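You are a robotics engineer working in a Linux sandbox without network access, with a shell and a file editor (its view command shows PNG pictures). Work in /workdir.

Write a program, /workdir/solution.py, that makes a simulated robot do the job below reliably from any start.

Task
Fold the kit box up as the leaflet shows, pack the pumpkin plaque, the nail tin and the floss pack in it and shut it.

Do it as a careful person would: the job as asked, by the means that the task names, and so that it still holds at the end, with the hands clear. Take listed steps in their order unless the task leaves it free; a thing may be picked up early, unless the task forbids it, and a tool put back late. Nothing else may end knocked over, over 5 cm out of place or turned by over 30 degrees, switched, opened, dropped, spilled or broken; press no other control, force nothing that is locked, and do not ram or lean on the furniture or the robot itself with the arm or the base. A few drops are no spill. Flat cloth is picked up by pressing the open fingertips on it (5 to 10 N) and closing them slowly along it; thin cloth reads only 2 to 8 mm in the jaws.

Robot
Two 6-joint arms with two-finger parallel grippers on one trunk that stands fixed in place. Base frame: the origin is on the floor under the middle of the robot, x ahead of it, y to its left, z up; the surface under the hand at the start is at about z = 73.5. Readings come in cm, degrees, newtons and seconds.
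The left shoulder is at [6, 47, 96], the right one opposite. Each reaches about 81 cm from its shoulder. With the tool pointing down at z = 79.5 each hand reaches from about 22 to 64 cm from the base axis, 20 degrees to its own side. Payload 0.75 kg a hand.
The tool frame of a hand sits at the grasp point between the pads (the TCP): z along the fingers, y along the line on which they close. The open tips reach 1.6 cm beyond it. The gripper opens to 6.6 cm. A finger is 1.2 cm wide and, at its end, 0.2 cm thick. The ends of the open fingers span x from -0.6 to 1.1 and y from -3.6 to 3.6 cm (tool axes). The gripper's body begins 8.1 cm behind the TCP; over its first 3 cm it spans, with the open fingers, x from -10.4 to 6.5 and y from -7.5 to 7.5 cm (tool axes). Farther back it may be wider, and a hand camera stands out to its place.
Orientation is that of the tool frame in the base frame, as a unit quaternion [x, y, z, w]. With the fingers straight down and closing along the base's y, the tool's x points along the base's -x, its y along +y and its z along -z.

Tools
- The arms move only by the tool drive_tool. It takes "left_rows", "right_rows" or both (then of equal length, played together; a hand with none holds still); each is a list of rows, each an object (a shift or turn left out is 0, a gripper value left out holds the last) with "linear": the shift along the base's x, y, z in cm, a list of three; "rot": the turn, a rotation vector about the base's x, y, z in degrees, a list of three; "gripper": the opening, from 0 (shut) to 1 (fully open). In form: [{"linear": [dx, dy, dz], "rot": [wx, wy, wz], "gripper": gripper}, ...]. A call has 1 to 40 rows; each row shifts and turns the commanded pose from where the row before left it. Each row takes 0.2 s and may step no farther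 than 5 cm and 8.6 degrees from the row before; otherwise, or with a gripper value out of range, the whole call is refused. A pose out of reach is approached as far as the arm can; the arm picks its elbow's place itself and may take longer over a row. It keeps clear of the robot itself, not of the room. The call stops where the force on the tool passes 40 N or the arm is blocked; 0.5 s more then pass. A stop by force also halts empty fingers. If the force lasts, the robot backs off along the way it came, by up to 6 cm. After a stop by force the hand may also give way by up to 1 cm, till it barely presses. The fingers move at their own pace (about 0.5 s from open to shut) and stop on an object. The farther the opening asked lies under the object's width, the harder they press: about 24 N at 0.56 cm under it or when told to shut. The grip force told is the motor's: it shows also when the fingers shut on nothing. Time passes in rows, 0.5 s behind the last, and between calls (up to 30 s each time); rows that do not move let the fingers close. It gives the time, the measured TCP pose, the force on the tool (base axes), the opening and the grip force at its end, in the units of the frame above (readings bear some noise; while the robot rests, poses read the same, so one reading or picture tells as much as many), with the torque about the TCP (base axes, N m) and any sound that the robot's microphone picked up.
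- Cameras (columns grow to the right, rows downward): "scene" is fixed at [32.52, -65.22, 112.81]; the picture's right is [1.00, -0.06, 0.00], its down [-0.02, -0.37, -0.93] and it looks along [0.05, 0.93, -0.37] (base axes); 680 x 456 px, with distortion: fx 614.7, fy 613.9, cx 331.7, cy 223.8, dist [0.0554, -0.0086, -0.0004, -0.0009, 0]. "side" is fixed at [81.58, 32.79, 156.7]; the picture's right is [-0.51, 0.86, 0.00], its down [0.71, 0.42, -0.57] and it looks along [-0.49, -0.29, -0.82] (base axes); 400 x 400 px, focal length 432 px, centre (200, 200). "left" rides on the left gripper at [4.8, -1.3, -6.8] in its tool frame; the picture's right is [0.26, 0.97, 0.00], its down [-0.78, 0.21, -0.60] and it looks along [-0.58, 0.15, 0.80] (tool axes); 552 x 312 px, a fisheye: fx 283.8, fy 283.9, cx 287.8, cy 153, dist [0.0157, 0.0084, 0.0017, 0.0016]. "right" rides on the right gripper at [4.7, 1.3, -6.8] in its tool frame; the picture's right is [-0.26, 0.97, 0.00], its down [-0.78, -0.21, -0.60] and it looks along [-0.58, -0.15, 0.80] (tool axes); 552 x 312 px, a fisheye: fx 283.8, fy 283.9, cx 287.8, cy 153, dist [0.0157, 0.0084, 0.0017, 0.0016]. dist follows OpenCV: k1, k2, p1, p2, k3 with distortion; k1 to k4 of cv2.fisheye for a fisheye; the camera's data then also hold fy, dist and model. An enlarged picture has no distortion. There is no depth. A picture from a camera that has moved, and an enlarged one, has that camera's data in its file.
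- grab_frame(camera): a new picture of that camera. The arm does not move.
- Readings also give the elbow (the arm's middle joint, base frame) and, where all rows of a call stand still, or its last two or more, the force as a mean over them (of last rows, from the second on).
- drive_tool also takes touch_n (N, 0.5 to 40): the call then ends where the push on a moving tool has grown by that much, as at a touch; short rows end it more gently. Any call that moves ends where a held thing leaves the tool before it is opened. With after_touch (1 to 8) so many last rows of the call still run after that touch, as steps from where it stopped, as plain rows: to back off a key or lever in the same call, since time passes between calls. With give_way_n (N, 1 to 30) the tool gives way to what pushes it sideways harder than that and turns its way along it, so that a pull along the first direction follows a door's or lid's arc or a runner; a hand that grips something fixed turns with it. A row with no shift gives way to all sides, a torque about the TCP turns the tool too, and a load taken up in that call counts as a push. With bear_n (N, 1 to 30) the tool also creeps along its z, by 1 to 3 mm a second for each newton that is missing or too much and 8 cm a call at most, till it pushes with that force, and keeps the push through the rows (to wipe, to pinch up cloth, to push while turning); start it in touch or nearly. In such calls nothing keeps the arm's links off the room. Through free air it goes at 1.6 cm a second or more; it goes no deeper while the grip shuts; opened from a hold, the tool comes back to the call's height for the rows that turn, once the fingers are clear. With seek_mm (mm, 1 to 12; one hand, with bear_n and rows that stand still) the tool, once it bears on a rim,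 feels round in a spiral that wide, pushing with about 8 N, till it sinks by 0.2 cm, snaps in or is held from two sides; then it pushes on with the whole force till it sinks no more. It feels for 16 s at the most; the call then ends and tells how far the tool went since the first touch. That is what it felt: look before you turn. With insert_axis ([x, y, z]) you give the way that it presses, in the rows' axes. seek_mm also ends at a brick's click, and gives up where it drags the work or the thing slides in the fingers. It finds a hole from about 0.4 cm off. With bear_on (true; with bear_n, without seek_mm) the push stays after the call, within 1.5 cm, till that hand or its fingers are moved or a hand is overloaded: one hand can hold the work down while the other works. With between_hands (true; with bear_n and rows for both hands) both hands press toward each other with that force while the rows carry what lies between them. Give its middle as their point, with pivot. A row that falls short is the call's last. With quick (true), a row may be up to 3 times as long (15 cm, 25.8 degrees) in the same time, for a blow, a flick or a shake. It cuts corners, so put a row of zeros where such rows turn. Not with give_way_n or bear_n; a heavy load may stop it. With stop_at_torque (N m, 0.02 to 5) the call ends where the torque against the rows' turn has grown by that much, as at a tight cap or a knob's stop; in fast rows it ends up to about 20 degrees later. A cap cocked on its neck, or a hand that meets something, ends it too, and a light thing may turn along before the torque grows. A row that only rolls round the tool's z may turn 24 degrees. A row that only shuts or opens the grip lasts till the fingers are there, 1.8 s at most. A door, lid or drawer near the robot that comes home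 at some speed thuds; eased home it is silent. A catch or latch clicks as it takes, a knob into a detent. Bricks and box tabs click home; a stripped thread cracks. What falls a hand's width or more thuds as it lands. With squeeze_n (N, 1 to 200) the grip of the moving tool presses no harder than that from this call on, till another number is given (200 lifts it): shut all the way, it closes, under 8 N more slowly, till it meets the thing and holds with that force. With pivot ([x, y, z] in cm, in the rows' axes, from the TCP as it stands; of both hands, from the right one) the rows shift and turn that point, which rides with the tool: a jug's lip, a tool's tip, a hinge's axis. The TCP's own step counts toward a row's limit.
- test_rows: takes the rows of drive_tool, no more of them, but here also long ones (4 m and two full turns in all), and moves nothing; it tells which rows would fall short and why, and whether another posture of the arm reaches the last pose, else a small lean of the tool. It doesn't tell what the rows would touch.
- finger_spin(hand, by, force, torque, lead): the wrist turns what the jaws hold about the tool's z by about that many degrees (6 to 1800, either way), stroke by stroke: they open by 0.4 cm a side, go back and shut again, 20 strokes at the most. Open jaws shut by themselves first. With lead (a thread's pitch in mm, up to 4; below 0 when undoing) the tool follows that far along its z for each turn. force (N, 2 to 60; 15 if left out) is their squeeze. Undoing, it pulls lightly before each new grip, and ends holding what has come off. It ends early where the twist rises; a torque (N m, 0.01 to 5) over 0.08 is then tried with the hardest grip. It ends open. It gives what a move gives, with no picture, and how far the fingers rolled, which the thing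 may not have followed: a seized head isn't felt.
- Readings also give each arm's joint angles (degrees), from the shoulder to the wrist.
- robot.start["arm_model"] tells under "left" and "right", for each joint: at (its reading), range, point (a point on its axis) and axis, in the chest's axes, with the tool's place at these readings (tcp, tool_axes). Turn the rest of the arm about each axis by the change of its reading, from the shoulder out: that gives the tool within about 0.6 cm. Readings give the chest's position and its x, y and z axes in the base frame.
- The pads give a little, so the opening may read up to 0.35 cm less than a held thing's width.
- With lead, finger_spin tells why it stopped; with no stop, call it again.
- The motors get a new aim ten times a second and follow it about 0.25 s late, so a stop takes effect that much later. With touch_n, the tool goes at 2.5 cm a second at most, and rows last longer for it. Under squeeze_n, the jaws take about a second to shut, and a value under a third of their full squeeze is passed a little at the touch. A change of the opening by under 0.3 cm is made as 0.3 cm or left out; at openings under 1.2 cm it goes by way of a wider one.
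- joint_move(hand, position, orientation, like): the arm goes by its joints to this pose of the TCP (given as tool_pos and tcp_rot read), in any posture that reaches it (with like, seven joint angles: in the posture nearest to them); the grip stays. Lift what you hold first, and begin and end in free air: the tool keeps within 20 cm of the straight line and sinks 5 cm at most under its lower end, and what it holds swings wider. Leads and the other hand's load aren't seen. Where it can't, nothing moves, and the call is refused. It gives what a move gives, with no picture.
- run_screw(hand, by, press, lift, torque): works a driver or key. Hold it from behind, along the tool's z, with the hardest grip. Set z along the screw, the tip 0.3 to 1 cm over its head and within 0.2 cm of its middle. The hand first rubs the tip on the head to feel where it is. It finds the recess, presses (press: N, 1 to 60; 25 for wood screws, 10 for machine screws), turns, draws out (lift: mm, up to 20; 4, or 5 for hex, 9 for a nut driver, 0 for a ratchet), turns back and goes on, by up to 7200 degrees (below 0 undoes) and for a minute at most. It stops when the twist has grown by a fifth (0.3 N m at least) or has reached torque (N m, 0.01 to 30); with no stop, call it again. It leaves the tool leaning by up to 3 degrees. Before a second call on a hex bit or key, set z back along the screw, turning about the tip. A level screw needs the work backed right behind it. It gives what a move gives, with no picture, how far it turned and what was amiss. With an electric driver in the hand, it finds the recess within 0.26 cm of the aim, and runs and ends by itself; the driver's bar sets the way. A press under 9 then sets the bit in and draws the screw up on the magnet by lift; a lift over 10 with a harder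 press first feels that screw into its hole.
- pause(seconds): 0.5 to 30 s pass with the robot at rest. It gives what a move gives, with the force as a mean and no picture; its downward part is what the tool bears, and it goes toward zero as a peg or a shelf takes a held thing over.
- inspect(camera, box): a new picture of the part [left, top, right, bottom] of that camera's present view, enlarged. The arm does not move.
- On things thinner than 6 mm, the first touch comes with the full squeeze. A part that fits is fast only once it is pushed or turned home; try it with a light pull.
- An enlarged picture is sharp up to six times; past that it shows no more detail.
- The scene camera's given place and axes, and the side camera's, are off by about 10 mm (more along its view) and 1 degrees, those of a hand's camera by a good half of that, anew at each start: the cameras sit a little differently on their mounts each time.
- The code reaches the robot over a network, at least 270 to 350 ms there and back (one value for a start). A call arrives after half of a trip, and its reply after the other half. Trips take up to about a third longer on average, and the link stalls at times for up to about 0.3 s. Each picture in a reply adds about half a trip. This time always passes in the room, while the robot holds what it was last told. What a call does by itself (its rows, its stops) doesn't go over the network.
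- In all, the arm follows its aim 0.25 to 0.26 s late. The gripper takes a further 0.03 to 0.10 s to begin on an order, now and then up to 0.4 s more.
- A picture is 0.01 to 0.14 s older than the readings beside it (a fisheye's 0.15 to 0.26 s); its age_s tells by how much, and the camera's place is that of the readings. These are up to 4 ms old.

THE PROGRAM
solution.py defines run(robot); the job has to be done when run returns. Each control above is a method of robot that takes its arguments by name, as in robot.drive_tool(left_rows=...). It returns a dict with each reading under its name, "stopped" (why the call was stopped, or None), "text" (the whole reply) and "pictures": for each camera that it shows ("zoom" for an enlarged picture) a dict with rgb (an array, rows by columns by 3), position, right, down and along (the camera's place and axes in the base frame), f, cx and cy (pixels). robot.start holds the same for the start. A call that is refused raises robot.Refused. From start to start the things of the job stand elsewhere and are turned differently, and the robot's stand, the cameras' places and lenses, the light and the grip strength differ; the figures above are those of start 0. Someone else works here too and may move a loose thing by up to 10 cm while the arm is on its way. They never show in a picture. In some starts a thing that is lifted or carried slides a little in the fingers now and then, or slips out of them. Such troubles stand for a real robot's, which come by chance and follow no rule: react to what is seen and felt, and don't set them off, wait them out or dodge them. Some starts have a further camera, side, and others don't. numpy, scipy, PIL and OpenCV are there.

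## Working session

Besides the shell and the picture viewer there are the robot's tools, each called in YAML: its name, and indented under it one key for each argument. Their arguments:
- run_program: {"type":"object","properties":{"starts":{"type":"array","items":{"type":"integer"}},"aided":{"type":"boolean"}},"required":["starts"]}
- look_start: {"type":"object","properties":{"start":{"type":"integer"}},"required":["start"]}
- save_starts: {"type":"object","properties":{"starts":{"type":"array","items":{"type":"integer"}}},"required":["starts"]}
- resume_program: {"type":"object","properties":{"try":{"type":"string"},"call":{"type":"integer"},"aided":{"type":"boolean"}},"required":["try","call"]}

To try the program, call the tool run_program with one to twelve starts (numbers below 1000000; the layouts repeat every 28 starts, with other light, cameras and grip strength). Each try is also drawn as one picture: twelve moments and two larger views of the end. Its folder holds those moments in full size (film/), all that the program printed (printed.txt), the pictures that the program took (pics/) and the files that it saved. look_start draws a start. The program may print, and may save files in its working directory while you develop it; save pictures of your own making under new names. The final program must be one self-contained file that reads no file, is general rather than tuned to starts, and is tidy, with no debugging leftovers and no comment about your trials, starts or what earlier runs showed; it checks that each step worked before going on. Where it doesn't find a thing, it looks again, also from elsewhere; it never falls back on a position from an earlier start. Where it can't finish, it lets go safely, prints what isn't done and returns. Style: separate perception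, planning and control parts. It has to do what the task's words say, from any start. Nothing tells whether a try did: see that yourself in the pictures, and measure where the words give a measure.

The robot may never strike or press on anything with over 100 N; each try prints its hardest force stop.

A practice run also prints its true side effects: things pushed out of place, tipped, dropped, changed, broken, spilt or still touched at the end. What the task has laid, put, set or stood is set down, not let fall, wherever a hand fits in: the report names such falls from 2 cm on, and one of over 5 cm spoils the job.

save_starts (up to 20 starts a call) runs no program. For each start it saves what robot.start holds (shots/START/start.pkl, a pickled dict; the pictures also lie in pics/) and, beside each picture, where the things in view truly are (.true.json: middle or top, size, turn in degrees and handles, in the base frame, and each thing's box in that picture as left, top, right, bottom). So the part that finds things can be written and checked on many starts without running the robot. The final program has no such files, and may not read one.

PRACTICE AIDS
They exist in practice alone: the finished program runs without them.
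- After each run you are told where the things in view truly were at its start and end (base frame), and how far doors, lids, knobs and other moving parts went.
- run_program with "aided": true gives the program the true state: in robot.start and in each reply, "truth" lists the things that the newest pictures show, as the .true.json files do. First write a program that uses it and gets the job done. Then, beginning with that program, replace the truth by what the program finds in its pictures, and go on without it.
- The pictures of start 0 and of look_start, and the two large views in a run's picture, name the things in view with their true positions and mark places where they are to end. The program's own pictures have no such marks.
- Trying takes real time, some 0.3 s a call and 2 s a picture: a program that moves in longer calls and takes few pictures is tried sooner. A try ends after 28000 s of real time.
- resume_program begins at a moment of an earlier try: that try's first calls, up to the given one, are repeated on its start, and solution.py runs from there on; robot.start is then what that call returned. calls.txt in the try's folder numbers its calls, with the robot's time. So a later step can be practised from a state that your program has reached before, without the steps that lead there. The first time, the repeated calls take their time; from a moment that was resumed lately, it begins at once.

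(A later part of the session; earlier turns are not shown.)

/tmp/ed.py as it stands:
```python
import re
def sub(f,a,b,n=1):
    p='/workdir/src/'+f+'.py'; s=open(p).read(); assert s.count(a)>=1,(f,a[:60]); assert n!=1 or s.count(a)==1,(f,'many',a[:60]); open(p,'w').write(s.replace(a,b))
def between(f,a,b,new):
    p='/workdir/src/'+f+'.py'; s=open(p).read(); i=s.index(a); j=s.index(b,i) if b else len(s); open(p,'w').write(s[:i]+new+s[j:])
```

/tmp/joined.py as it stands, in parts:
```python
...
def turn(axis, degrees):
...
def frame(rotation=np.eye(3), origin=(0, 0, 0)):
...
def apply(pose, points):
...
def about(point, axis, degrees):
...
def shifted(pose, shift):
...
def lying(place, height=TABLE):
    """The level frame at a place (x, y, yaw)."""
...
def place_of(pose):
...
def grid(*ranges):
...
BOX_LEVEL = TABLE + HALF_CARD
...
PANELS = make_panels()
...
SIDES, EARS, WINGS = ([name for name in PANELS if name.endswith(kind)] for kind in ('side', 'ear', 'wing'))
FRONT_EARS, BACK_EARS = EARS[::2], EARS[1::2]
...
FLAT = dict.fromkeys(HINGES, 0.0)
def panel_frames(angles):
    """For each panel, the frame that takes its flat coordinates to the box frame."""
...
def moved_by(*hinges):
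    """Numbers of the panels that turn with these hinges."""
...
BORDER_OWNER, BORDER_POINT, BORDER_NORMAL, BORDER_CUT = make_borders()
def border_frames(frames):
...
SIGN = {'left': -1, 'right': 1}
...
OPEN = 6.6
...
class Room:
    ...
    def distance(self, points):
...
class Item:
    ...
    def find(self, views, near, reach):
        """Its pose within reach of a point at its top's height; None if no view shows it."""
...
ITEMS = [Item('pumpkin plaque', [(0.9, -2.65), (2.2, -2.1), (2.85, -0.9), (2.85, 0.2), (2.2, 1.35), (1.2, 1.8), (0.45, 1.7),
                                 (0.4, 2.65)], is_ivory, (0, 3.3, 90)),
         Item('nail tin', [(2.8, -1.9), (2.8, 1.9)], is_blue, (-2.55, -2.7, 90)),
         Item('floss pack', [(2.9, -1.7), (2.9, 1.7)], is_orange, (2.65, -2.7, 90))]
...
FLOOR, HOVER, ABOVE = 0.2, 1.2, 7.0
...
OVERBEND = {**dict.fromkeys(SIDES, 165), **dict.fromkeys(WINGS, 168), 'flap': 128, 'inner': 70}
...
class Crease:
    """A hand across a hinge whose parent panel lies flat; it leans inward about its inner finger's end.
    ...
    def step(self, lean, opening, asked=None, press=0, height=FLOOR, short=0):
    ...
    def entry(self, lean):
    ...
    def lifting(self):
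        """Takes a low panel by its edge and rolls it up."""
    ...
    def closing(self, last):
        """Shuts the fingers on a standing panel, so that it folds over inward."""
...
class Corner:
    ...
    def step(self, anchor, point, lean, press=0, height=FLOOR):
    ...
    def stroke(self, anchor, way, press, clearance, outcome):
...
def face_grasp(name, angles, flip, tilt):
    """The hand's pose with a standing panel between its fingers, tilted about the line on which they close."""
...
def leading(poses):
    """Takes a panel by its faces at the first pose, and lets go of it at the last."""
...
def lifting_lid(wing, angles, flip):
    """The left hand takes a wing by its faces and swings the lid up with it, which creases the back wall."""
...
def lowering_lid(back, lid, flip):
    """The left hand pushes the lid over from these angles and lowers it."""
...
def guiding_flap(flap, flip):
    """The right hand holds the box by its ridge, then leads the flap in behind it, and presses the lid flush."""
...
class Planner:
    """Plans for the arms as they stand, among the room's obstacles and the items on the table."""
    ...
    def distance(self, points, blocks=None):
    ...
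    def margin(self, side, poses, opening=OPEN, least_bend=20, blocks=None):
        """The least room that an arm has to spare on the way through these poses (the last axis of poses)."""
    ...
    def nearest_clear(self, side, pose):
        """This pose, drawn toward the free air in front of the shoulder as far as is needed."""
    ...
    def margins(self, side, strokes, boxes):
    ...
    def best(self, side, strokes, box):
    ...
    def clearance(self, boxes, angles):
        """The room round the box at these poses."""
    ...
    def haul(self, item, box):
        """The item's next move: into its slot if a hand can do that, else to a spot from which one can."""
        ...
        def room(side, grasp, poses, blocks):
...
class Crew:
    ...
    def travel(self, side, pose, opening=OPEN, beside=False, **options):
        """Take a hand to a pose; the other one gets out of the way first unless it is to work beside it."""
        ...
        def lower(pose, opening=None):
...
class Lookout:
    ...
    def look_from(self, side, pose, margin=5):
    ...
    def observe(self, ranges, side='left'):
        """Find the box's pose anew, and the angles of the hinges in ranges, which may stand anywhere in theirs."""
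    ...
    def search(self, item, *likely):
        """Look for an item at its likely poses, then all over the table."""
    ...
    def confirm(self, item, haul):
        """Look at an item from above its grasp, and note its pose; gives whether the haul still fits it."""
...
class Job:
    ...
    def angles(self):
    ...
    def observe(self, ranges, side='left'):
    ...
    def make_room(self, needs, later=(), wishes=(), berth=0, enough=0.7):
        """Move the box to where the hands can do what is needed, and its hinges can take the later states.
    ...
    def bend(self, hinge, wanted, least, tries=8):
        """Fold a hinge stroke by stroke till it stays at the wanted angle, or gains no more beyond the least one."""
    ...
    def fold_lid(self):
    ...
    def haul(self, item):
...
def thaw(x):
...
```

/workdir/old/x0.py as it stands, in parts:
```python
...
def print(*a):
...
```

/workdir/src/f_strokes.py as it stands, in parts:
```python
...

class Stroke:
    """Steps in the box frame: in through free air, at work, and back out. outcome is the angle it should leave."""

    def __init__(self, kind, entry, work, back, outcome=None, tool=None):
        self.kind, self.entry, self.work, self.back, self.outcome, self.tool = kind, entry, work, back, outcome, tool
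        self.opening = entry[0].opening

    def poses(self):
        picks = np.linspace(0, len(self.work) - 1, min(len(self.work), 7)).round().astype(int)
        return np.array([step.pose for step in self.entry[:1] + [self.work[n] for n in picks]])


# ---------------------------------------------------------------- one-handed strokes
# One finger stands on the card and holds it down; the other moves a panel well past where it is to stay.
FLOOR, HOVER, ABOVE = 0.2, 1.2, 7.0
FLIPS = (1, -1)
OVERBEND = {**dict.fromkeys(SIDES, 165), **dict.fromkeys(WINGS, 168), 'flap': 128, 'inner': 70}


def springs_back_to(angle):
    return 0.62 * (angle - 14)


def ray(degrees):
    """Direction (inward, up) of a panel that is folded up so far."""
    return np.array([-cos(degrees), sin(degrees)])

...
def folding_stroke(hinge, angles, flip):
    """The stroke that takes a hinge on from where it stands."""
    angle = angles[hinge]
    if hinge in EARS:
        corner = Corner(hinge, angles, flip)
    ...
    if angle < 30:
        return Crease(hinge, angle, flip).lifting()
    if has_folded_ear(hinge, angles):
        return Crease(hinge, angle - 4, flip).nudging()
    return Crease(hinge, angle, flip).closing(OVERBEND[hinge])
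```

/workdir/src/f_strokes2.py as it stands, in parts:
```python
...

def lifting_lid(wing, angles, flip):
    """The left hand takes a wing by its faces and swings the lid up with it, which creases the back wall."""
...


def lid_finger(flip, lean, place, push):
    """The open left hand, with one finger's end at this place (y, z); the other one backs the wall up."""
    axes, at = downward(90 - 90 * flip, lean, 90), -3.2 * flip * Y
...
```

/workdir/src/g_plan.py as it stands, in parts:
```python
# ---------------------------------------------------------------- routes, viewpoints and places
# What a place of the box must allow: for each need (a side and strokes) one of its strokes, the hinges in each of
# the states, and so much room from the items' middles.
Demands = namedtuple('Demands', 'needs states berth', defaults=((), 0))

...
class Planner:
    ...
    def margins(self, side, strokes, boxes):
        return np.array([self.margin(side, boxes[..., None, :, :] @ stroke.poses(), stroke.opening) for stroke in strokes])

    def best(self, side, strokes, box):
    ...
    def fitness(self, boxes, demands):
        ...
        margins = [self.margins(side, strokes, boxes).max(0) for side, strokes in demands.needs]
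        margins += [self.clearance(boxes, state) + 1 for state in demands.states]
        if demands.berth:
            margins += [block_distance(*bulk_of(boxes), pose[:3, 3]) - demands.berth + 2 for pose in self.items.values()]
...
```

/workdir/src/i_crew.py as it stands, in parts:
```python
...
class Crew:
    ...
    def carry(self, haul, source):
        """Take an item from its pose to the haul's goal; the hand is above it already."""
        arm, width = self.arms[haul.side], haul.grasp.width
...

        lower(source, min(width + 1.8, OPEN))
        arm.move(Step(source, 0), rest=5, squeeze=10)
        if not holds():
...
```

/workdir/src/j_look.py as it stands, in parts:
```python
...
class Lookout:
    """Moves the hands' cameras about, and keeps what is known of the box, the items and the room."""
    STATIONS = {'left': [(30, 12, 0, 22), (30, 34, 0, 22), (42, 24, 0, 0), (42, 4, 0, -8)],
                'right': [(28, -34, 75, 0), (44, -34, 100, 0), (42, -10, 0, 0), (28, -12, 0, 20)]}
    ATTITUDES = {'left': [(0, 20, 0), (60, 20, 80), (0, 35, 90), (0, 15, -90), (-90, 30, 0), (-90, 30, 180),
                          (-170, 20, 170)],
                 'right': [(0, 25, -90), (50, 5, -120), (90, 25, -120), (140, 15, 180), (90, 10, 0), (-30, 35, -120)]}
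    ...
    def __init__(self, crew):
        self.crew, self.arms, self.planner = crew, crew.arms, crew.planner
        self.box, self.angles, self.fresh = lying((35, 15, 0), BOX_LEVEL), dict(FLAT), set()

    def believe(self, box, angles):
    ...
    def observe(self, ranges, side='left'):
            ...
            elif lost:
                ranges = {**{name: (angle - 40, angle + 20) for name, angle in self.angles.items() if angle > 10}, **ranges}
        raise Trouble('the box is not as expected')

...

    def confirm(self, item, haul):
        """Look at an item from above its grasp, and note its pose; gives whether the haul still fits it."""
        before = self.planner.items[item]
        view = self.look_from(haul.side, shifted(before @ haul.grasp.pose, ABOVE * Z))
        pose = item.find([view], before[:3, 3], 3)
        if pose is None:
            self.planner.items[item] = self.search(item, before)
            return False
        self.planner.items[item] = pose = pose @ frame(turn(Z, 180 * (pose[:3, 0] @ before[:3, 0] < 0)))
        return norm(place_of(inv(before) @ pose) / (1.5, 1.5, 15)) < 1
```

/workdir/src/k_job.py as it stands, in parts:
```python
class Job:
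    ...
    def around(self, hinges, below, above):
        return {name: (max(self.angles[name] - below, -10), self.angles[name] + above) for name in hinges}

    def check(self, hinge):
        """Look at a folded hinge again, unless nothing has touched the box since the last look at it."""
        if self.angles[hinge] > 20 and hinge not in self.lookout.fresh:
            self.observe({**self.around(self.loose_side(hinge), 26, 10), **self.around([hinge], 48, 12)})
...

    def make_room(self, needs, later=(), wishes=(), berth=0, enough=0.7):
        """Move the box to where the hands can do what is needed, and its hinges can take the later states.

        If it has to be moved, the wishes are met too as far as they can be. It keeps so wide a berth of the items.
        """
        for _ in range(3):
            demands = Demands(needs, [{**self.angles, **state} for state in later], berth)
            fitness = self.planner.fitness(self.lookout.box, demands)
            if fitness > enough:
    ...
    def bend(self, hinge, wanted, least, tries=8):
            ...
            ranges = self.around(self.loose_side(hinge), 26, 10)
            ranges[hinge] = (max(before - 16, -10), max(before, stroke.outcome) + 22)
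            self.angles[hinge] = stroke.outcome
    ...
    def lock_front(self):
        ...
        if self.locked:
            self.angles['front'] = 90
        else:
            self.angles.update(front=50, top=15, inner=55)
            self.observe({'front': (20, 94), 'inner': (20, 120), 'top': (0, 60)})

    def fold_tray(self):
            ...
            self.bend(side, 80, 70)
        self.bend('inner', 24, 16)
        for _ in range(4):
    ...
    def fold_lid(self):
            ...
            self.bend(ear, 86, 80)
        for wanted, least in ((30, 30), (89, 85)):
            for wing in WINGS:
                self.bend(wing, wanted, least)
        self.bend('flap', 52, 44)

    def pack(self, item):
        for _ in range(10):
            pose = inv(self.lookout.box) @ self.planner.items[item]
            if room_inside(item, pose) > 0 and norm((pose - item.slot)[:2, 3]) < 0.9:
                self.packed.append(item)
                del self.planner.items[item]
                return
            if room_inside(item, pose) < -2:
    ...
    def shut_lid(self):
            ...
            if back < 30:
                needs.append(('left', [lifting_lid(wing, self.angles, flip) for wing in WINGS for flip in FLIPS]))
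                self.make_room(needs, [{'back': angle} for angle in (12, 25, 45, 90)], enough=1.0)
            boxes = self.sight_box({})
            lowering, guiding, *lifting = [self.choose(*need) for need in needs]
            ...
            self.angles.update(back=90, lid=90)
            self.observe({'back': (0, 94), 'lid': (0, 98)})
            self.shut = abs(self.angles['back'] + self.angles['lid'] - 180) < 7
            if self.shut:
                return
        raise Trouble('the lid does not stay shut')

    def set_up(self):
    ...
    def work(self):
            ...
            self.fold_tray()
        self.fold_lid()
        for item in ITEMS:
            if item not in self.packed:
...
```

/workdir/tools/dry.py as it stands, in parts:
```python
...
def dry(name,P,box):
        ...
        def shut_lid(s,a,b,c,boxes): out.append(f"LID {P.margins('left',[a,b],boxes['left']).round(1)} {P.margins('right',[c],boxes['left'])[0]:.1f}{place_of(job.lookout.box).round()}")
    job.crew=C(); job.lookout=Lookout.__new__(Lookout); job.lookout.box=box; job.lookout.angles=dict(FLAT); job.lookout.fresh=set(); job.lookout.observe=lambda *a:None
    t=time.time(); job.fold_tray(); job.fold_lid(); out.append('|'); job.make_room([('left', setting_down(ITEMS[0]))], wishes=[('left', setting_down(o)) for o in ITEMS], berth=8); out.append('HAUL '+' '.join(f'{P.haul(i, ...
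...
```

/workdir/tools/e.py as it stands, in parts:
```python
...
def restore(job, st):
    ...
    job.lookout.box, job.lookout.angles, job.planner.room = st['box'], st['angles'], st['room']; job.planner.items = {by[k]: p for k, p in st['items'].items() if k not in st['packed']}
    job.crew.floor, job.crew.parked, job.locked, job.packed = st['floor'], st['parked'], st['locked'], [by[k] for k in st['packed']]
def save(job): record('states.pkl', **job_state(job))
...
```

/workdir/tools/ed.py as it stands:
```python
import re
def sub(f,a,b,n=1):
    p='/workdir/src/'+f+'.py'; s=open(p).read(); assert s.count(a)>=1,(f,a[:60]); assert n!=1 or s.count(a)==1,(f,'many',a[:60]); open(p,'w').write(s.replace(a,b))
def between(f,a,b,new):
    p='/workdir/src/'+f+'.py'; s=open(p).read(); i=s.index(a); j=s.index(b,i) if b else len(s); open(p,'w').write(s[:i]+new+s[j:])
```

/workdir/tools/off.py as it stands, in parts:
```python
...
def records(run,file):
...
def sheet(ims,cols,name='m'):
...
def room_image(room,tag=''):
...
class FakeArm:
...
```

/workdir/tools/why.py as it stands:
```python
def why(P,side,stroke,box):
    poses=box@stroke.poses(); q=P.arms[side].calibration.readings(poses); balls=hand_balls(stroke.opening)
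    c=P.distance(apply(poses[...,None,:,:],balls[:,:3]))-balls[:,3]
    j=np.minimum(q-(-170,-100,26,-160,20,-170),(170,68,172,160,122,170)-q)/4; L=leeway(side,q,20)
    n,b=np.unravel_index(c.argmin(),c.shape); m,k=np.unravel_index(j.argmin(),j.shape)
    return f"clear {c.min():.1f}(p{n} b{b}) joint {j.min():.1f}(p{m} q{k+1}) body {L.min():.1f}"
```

```bash
cd /workdir && cat > /tmp/ed1.py <<'E'
from ed import *
# strokes carry the points that their panels sweep
between('f_strokes','class Stroke:','# ---------------------------------------------------------------- one-handed','''class Stroke:
    """Steps in the box frame: in through free air, at work, and back out.

    outcome is the angle that it should leave, and sweep are points that the card passes on the way.
    """

    def __init__(self, kind, entry, work, back, outcome=None, tool=None):
        self.kind, self.entry, self.work, self.back, self.outcome, self.tool = kind, entry, work, back, outcome, tool
        self.opening, self.sweep = entry[0].opening, np.zeros((0, 3))

    def swinging(self, hinge, angles, last):
        for angle in np.linspace(angles[hinge], last, 6)[1:]:
            points = apply(border_frames(panel_frames({**angles, hinge: angle})), BORDER_POINT)
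            self.sweep = np.vstack([self.sweep, points[BORDER_CUT & np.isin(BORDER_OWNER, moved_by(hinge))][::7]])
        return self

    def poses(self):
        """A few of the hand's poses that span the stroke."""
        poses, picks = np.array([step.pose for step in self.entry[:1] + self.work]), [0]
        marks = apply(poses[:, None], np.array([(0, 0, 0), (0, 8, -15), (8, 0, -15)])).reshape(len(poses), -1)
        for _ in range(7):
            picks.append(norm(marks[:, None] - marks[picks], axis=-1).min(1).argmax())
        return poses[np.unique(picks)]


''')
sub('f_strokes','''        return Crease(hinge, angle, flip).lifting()
''','''        return Crease(hinge, angle, flip).lifting().swinging(hinge, angles, angle + 50)
''')
sub('f_strokes','''    return Crease(hinge, angle, flip).closing(OVERBEND[hinge])''','''    return Crease(hinge, angle, flip).closing(OVERBEND[hinge]).swinging(hinge, angles, 120)''')
between('f_strokes2','def lifting_lid','def lid_finger','''def lifting_lid(wing, angles, flip, tilt):
    """The left hand takes a wing by its faces and swings the lid up with it, which creases the back wall."""
    grasp = face_grasp(wing, angles, flip, tilt * np.sign(PANELS[wing].hinge[0]))
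    way = np.r_[np.linspace(angles['back'], 92, 19), np.linspace(92, 55, 9)[1:]] - angles['back']
    return leading([about(PANELS['back'].hinge, X, angle) @ grasp for angle in way]).swinging('back', angles, 92)


''')
sub('g_plan','''# What a place of the box must allow: for each need (a side and strokes) one of its strokes, the hinges in each of
# the states, and so much room from the items' middles.
Demands = namedtuple('Demands', 'needs states berth', defaults=((), 0))''','''# What a place of the box must allow: for each need (a side and strokes) one of its strokes, and so much room from
# the items' middles.
Demands = namedtuple('Demands', 'needs berth', defaults=(0,))''')
sub('g_plan','''        return np.array([self.margin(side, boxes[..., None, :, :] @ stroke.poses(), stroke.opening) for stroke in strokes])
''','''        boxes = boxes[..., None, :, :]
        return np.array([np.minimum(self.margin(side, boxes @ stroke.poses(), stroke.opening),
                                    self.distance(apply(boxes, stroke.sweep)).min(-1, initial=9) + 0.4) for stroke in strokes])
''')
sub('g_plan','''        margins += [self.clearance(boxes, state) + 1 for state in demands.states]
''','')
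sub('k_job','''    def make_room(self, needs, later=(), wishes=(), berth=0, enough=0.7):
        """Move the box to where the hands can do what is needed, and its hinges can take the later states.

        If it has to be moved, the wishes are met too as far as they can be. It keeps so wide a berth of the items.
        """
        for _ in range(3):
            demands = Demands(needs, [{**self.angles, **state} for state in later], berth)
''','''    def make_room(self, needs, wishes=(), berth=0, enough=0.7):
        """Move the box to where the hands can do what is needed, and it keeps so wide a berth of the items.

        If it has to be moved, the wishes are met too as far as they can be.
        """
        demands = Demands(needs, berth)
        for _ in range(3):
''')
sub('k_job','''                needs.append(('left', [lifting_lid(wing, self.angles, flip) for wing in WINGS for flip in FLIPS]))
                self.make_room(needs, [{'back': angle} for angle in (12, 25, 45, 90)], enough=1.0)
''','''                needs.append(('left', [lifting_lid(wing, self.angles, flip, tilt)
                                       for wing in WINGS for flip in FLIPS for tilt in (38, 24, 50)]))
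                self.make_room(needs, enough=1.0)
''')
sub('k_job','''            self.observe({'back': (0, 94), 'lid': (0, 98)})
            self.shut = abs(self.angles['back'] + self.angles['lid'] - 180) < 7
''','''            self.observe({'back': (0, 94), 'lid': (0, 98)})
            if self.angles['back'] > 75:
                self.angles['back'] = 88
                self.observe({'lid': (40, 98)})
                self.shut = self.angles['lid'] > 85
''')
sub('k_job','''max(self.angles[name] - below, -10)''','''max(self.angles[name] - below, -45 if name in EARS else -10)''')
sub('k_job','''        """Look at a folded hinge again, unless nothing has touched the box since the last look at it."""
        if self.angles[hinge] > 20 and hinge not in self.lookout.fresh:''','''        """Look at a hinge that may have moved, unless nothing has touched the box since the last look at it."""
        if (self.angles[hinge] > 20 or hinge in EARS) and hinge not in self.lookout.fresh:''')
sub('k_job','''            ranges[hinge] = (max(before - 16, -10), max(before, stroke.outcome) + 22)''','''            ranges[hinge] = (before - 16 if before > 6 else before - 8, max(before, stroke.outcome, 18) + 22)''')
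sub('k_job','''            self.angles['front'] = 90
        else:
            self.angles.update(front=50, top=15, inner=55)
            self.observe({'front': (20, 94), 'inner': (20, 120), 'top': (0, 60)})''','''            self.angles['front'] = 90
            self.lookout.fixed.update(['front', 'top', 'inner'], SIDES, FRONT_EARS)
        else:
            self.angles.update(front=45, top=0, inner=55)
            self.observe({'front': (0, 94), 'inner': (20, 140)})''')
sub('k_job','''        for wanted, least in ((30, 30), (89, 85)):
            for wing in WINGS:
                self.bend(wing, wanted, least)
        self.bend('flap', 52, 44)
''','''        for wanted, least in ((30, 30), (89, 85)):
            for wing in WINGS:
                self.bend(wing, wanted, least)
        self.bend('flap', 52, 44)

    def ready_lid(self):
        """Folding one part may push another one back: go over them all till none needs a stroke."""
        for _ in range(3):
            self.fold_lid()
            if self.lookout.fresh.issuperset(WINGS):
                return
''')
sub('k_job','''        self.fold_lid()
        self.shut_lid()''','''        self.ready_lid()
        self.shut_lid()''')
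sub('k_job',"self.bend('inner', 24, 16)","self.bend('inner', 23, 16)")
sub('j_look','''        self.box, self.angles, self.fresh = lying((35, 15, 0), BOX_LEVEL), dict(FLAT), set()
''','''        self.box, self.angles, self.fresh, self.fixed = lying((35, 15, 0), BOX_LEVEL), dict(FLAT), set(), set()
''')
sub('j_look','''    """Moves the hands' cameras about, and keeps what is known of the box, the items and the room."""
''','''    """Moves the hands' cameras about, and keeps what is known of the box, the items and the room.

    fresh are the hinges seen since the box was last touched, fixed those that can no longer turn.
    """
''')
sub('j_look','''                ranges = {**{name: (angle - 40, angle + 20) for name, angle in self.angles.items() if angle > 10}, **ranges}
''','''                ranges = {**ranges, **{name: (angle - 40, angle + 20) for name, angle in self.angles.items()
                                       if angle > 10 and name not in self.fixed.union(ranges)}}
''')
between('j_look','    def confirm',None,'''    def confirm(self, item, haul):
        """Look at an item from above its grasp, and note its pose; gives whether the haul still fits it."""
        before = self.planner.items[item]
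        above = shifted(before @ haul.grasp.pose @ frame(origin=2.5 * X), (ABOVE + 1) * Z)
        pose = item.find([self.look_from(haul.side, self.planner.nearest_clear(haul.side, above))], before[:3, 3], 3)
        pose = self.search(item, before) if pose is None else pose
        self.planner.items[item] = pose = pose @ frame(turn(Z, 180 * (pose[:3, 0] @ before[:3, 0] < 0)))
        return norm(place_of(inv(before) @ pose) / (1.5, 1.5, 15)) < 1
''')
sub('i_crew','''        """Take an item from its pose to the haul's goal; the hand is above it already."""''','''        """Take an item from its pose to the haul's goal."""''')
sub('i_crew','''        lower(source, min(width + 1.8, OPEN))
''','''        self.travel(haul.side, shifted(source, ABOVE * Z))
        lower(source, min(width + 1.8, OPEN))
''')
E
PYTHONPATH=tools python3 /tmp/ed1.py; sed -i "s/job.crew.floor, job.crew.parked, job.locked, job.packed = st\['floor'\], st\['parked'\], st\['locked'\], \[by\[k\] for k in st\['packed'\]\]/&; job.lookout.fixed = set(['front', 'top', 'inner'] + SIDES + FRONT_EARS) if job.locked else set()/" tools/e.py; sed -i 's/job.lookout.fresh=set();/job.lookout.fresh=set(); job.lookout.fixed=set();/' tools/dry.py
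cat >> tools/off.py <<'E'
exec(open('/workdir/tools/why.py').read())
def planner_of(st):
    st=thaw(dict(st)); by={i.name:i for i in ITEMS}
    P=Planner({s:FakeArm(s,st['arms'][s]['calibration']) for s in SIGN}); P.room=st['room']; P.items={by[k]:p for k,p in st['items'].items() if k not in st['packed']}; return P
E
tools/py <<'E'
st=list(records('090_start15','states.pkl'))[-1]; P=planner_of(st); A=st['angles']; print(st['n'],P.items)
places=grid(np.arange(24,56,1.5),np.arange(-6,30,2),np.arange(-48,85,8)); B=lying(places,BOX_LEVEL)
low=[lowering_lid(44,0,f) for f in FLIPS]; gu=[guiding_flap(55,f) for f in FLIPS]; li=[lifting_lid(w,A,f,t) for w in WINGS for f in FLIPS for t in (38,24,50)]
M=np.array([P.margins('left',low,B).max(0),P.margins('right',gu,B).max(0),P.margins('left',li,B).max(0),P.clearance(B,A)+1])
for k in range(places.shape[2]):
    m=M[...,k].min(0); i=np.unravel_index(m.argmax(),m.shape); b=B[i][k]
    print(places[i][k],M[(slice(None),)+i+(k,)],'low',why(P,'left',P.best('left',low,b),b),'| lift',why(P,'left',P.best('left',li,b),b))
im=room_image(P.room); sheet([im],1)
E
```

```text
880 {}
[ 40.5  -6.  -48. ] [-3.57 -0.34 -3.57  2.58] low clear -3.4(p0 b14) joint -3.6(p6 q3) body -3.6 | lift clear -1.5(p0 b8) joint -3.6(p0 q3) body -3.6
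[ 52.5  -6.  -40. ] [-3.57 -1.51 -3.57 -2.2 ] low clear -3.2(p0 b12) joint -3.6(p6 q3) body -3.6 | lift clear -3.1(p0 b14) joint -3.6(p1 q3) body -3.6
[ 27.  -6. -32.] [-2.5  -2.76 -2.7  -3.  ] low clear -2.5(p0 b14) joint 6.0(p7 q2) body 6.0 | lift clear -2.7(p6 b13) joint 0.5(p6 q5) body 0.5
[ 27.  -6. -24.] [-2.26 -2.95 -3.57 -3.27] low clear -2.3(p0 b14) joint 5.4(p7 q5) body 5.4 | lift clear -3.2(p6 b13) joint -3.6(p6 q3) body -3.6
[ 24.   4. -16.] [-2.7  -2.7   0.19 -1.  ] low clear -2.7(p0 b14) joint 3.2(p7 q5) body 3.2 | lift clear 1.9(p6 b14) joint 4.0(p6 q6) body 0.2
[27. 10. -8.] [-0.7  -0.59 -0.89  2.12] low clear -0.7(p0 b11) joint 3.1(p7 q5) body 0.5 | lift clear 0.5(p6 b14) joint 2.5(p6 q5) body -0.9
[33.  2.  0.] [ 0.52  1.5  -0.23 -0.12] low clear 0.5(p1 b14) joint 1.6(p7 q5) body 1.6 | lift clear 3.0(p6 b13) joint -0.2(p6 q5) body -0.2
[36.  6.  8.] [ 0.3   4.69 -0.17  5.61] low clear 0.3(p0 b11) joint 1.1(p7 q5) body 0.7 | lift clear 2.6(p1 b9) joint 0.7(p6 q5) body -0.2
[40.5  8.  16. ] [ 0.17  3.6  -0.84  4.54] low clear 0.5(p1 b11) joint 0.5(p7 q5) body 0.2 | lift clear 3.3(p1 b9) joint -0.8(p6 q5) body -0.8
[42. 12. 24.] [-1.48 -0.47 -2.08  3.12] low clear -1.5(p2 b10) joint 0.0(p6 q5) body 0.0 | lift clear -0.1(p0 b10) joint 0.3(p6 q5) body -2.1
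[45. 24. 32.] [-3.39 -3.44 -2.76 -3.12] low clear -3.2(p3 b11) joint 1.3(p6 q5) body -3.4 | lift clear 2.2(p1 b8) joint 0.1(p6 q5) body -2.2
[51. 20. 40.] [-2.7  -3.44 -3.23 -2.35] low clear -2.7(p2 b11) joint -0.8(p6 q5) body -2.2 | lift clear 0.4(p0 b10) joint -3.2(p6 q5) body -3.2
[52.5 14.  48. ] [-3.56 -3.44 -3.57  4.91] low clear -0.1(p2 b10) joint -3.6(p6 q5) body -3.6 | lift clear -3.5(p2 b9) joint -3.6(p6 q3) body -3.6
[46.5  6.  56. ] [-3.67 -3.44 -3.76  2.58] low clear -1.5(p1 b8) joint -2.5(p7 q5) body -3.7 | lift clear 0.8(p0 b11) joint -3.8(p6 q5) body -3.8
[51. 12. 64.] [-2.37 -3.44 -3.57  6.02] low clear -0.4(p1 b8) joint -2.4(p7 q5) body -2.4 | lift clear -2.7(p0 b11) joint -3.6(p6 q3) body -3.6
[52.5 18.  72. ] [-2.03 -3.44 -3.57  2.8 ] low clear -0.9(p1 b9) joint -2.0(p6 q5) body -2.0 | lift clear -2.7(p0 b11) joint -3.6(p6 q3) body -3.6
[52.5 16.  80. ] [-3.1  -3.44 -3.57  3.5 ] low clear -1.5(p1 b9) joint -1.4(p6 q6) body -3.1 | lift clear -1.3(p6 b9) joint -3.6(p6 q3) body -3.6
```

```bash
cd /workdir && f() { cut -c1-120 runs/090_start$1/log.txt | awk -v a=$2 -v b=$3 '$1>=a && $1<=b'; echo; }; f 2 782 800; f 4 698 716; f 7 734 752; f 1 745 760; f 8 755 770; grep -h "find" runs/090_start*/log.txt | grep -v None | awk '{gsub(/[][]/,""); n=$3; a=$7<0?-$7:$7; e=sqrt($5*$5+$6*$6); if (a>6||e>.55) print FILENAME, $0}' | cut -c1-60 | tr '\n' ';'
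```

```text
784 lead8 m6.0 e [0.0 -0.2 -0.8] 0.74/293/99 OFF lw93/73 to90/84
784 haul pumpkin plaque right 1.9 w 5.3 lean 28.0 [52.6 -1.7 13.0] -> [28.0 8.0 120.0]
787 find pumpkin plaque [-0.1 -0.1 1.9] 1.0
787 TRACE
788    r [-0.4 -8.4 3.0] F -1 0 1 | w6.6 | [0.3 8.8 -0.0]
789    r [-0.1 -8.6 1.2] F -2 -2 1 | w6.6 | [0.3 8.8 -0.0]
790    r [-0.1 -8.8 0.9] F -3 -2 1 | w0.0 | [0.3 8.8 -0.0]
790 WITHDRAW Trouble('the item was not grasped')
791    r [-0.2 -8.7 1.1] F 1 1 -2 | w0.0 | [0.3 8.8 -0.0]
792    r [-3.1 -8.6 7.6] F 5 3 -2 | w0.0 | [0.3 8.8 -0.0]
796 find pumpkin plaque [-0.1 -0.0 0.9] 0.9
798 find pumpkin plaque [-0.1 -0.0 -3.1] 0.9
798 haul pumpkin plaque left 0.9 w 5.3 lean 28.0 [50.6 7.0 11.0] -> [30.0 8.0 90.0]

701 left e [-0.2 0.1 -0.4] 0.59/266/99 0.72/575/99 OFF lw89/73
703 find pumpkin plaque [0.1 -0.1 0.7] 0.9
703 TRACE
704    l [4.4 2.8 2.5] F 0 2 0 | w6.6 | [-4.7 -2.8 0.0]
705    l [4.7 2.8 0.2] F -0 3 0 | w6.6 | [-4.7 -2.8 0.0]
706    l [4.8 2.6 0.1] F -0 -1 1 | w0.0 | [-4.7 -2.8 0.0]
706 WITHDRAW Trouble('the item was not grasped')
707    l [4.7 2.5 0.8] F -0 -3 -2 | w0.0 | [-4.7 -2.8 0.0]
708    l [4.7 2.3 8.6] F -0 0 -2 | w0.0 | [-4.7 -2.8 0.0]
711 find pumpkin plaque [0.0 -0.0 4.7] 1.0
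711 haul pumpkin plaque right 2.4 w 5.3 lean 0.0 [26.8 -11.2 32.0] -> [28.0 -4.0 0.0]
714 find pumpkin plaque [0.1 0.1 2.7] 0.9
714 TRACE
715    r [-0.1 0.1 2.3] F -2 -1 0 | w6.6 | [0.0 0.0 0.0]
716    r [0.1 0.2 0.6] F 1 -0 2 | w6.6 | [0.0 0.0 0.0]

735 find pumpkin plaque [-0.2 -0.1 0.2] 1.0
735 haul pumpkin plaque left 2.5 w 5.3 lean 0.0 [33.7 -0.6 -154.0] -> [42.0 16.8 -61.1]
737 left e [-0.2 -0.2 -0.2] 0.71/281/99 OFF lw92/82
739 find pumpkin plaque [-0.5 0.6 1.2] 0.5
739 TRACE
740    l [0.3 -1.0 2.6] F 0 2 2 | w6.6 | [0.0 -0.0 -0.0]
741    l [0.2 -1.0 1.3] F 0 -0 7 | w6.6 | [0.1 0.9 -0.0]
742    l [0.2 -0.1 1.4] F 0 0 11 | w5.1 | [-0.0 0.2 -0.0]
743    l [-14.6 -12.2 6.8] F -2 4 -2 | w0.0 | [0.1 0.2 -0.0]
743 WITHDRAW Trouble('the item slipped out')
744    l [-14.8 -11.7 8.7] F -1 1 -2 | w0.0 | [0.1 0.2 -0.0]
745    l [-14.9 -11.6 9.8] F -1 1 -3 | w0.0 | [0.1 0.2 -0.0]
748 find pumpkin plaque [-0.2 -0.0 4.2] 1.0
748 haul pumpkin plaque left 2.5 w 5.3 lean 0.0 [33.7 -0.7 -150.0] -> [41.8 16.8 -61.4]
750 left e [-0.1 -0.2 0.1] 0.69/257/99 OFF lw92/82
752 find pumpkin plaque [-0.1 0.1 -0.8] 0.9
752 TRACE

746 find pumpkin plaque [0.0 -0.2 1.7] 1.0
746 haul nail tin right 1.9 w 3.8 lean 15.0 [24.7 -12.3 15.0] -> [28.0 -4.0 0.0]
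749 find nail tin [-0.1 0.0 0.7] 0.6
749 TRACE
750    r [0.2 -0.2 2.6] F 0 -0 2 | w5.6 | [0.0 0.0 0.0]
751    r [0.2 -0.0 0.6] F 2 1 1 | w5.6 | [0.0 0.0 0.0]
752    r [0.2 -0.2 0.5] F 1 2 2 | w3.7 | [0.0 0.1 0.0]
753 STOP stopped in row 6 (right hand): the held thing left the tool; the commanded pose is now the measured one
753 WITHDRAW Trouble('a move fell short: stopped in row 6 (right hand): the held thing left the tool; the commanded pose
754    r [-1.5 -1.9 7.8] F -1 -1 -2 | w6.6 | [0.2 0.4 2.0]
755    r [-1.7 -2.0 8.7] F -0 -0 -3 | w6.6 | [0.2 0.4 2.0]
758 find nail tin [-0.1 0.1 0.7] 0.6
758 haul nail tin right 1.9 w 3.8 lean 15.0 [24.5 -12.4 17.0] -> [28.0 -4.0 0.0]

755 lead6 m4.2 e [0.2 -0.2 -0.5] 0.77/260/99 OFF to90/83
755 haul nail tin left 2.2 w 3.8 lean 0.0 [26.1 -2.0 30.0] -> [39.8 10.8 109.9]
757 left e [0.2 -0.2 -0.5] 0.78/262/99 OFF to90/83
759 find nail tin [-0.5 -0.0 -1.4] 0.6
759 TRACE
760    l [0.3 -0.3 2.5] F -0 0 1 | w5.5 | [0.0 0.0 -0.0]
761    l [0.4 -0.5 0.3] F -1 -4 2 | w5.5 | [0.0 0.0 -0.0]
762    l [0.5 -0.2 0.3] F -0 -3 2 | w3.7 | [0.0 -0.1 -1.0]
763 STOP stopped in row 8 (left hand): the held thing left the tool; the commanded pose is now the measured one
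763 WITHDRAW Trouble('a move fell short: stopped in row 8 (left hand): the held thing left the tool; the commanded pose 
764    l [-2.8 -1.8 7.8] F -0 0 -2 | w6.6 | [0.5 1.5 -9.0]
765    l [-2.8 -1.9 8.8] F -0 0 -2 | w6.6 | [0.5 1.5 -9.0]
768 find nail tin [-0.2 0.1 0.6] 0.7
768 haul nail tin left 2.3 w 3.8 lean 0.0 [26.4 -3.7 21.0] -> [39.8 10.8 109.9]
770 left e [0.1 -0.2 -0.6] 0.64/289/99 OFF to90/83 lw95/72

- 718 find pumpkin plaque -0.4 -0.5 -32.3 0.4;- 715 find pumpkin plaque -0.4 -0.7 -24.6 0.6;- 761 find pumpkin plaque 0.2 -0.5 -28.6 0.4;- 792 find pumpkin plaque 0.2 -0.0 6.9 0.9;- 739 find pumpkin plaque -0.5 0.6 1.2 0.5;- 762 find pumpkin plaque -0.6 -0.5 6.2 0.9;- 708 find pumpkin plaque -0.0 -0.8 1.6 1.0;- 710 find pumpkin plaque -0.1 -0.6 1.6 1.0;- 720 find pumpkin plaque 0.5 -0.4 1.6 1.0;- 724 find pumpkin plaque 0.6 -0.6 1.6 1.0;- 861 find floss pack 0.4 -0.5 -1.4 0.5;
```

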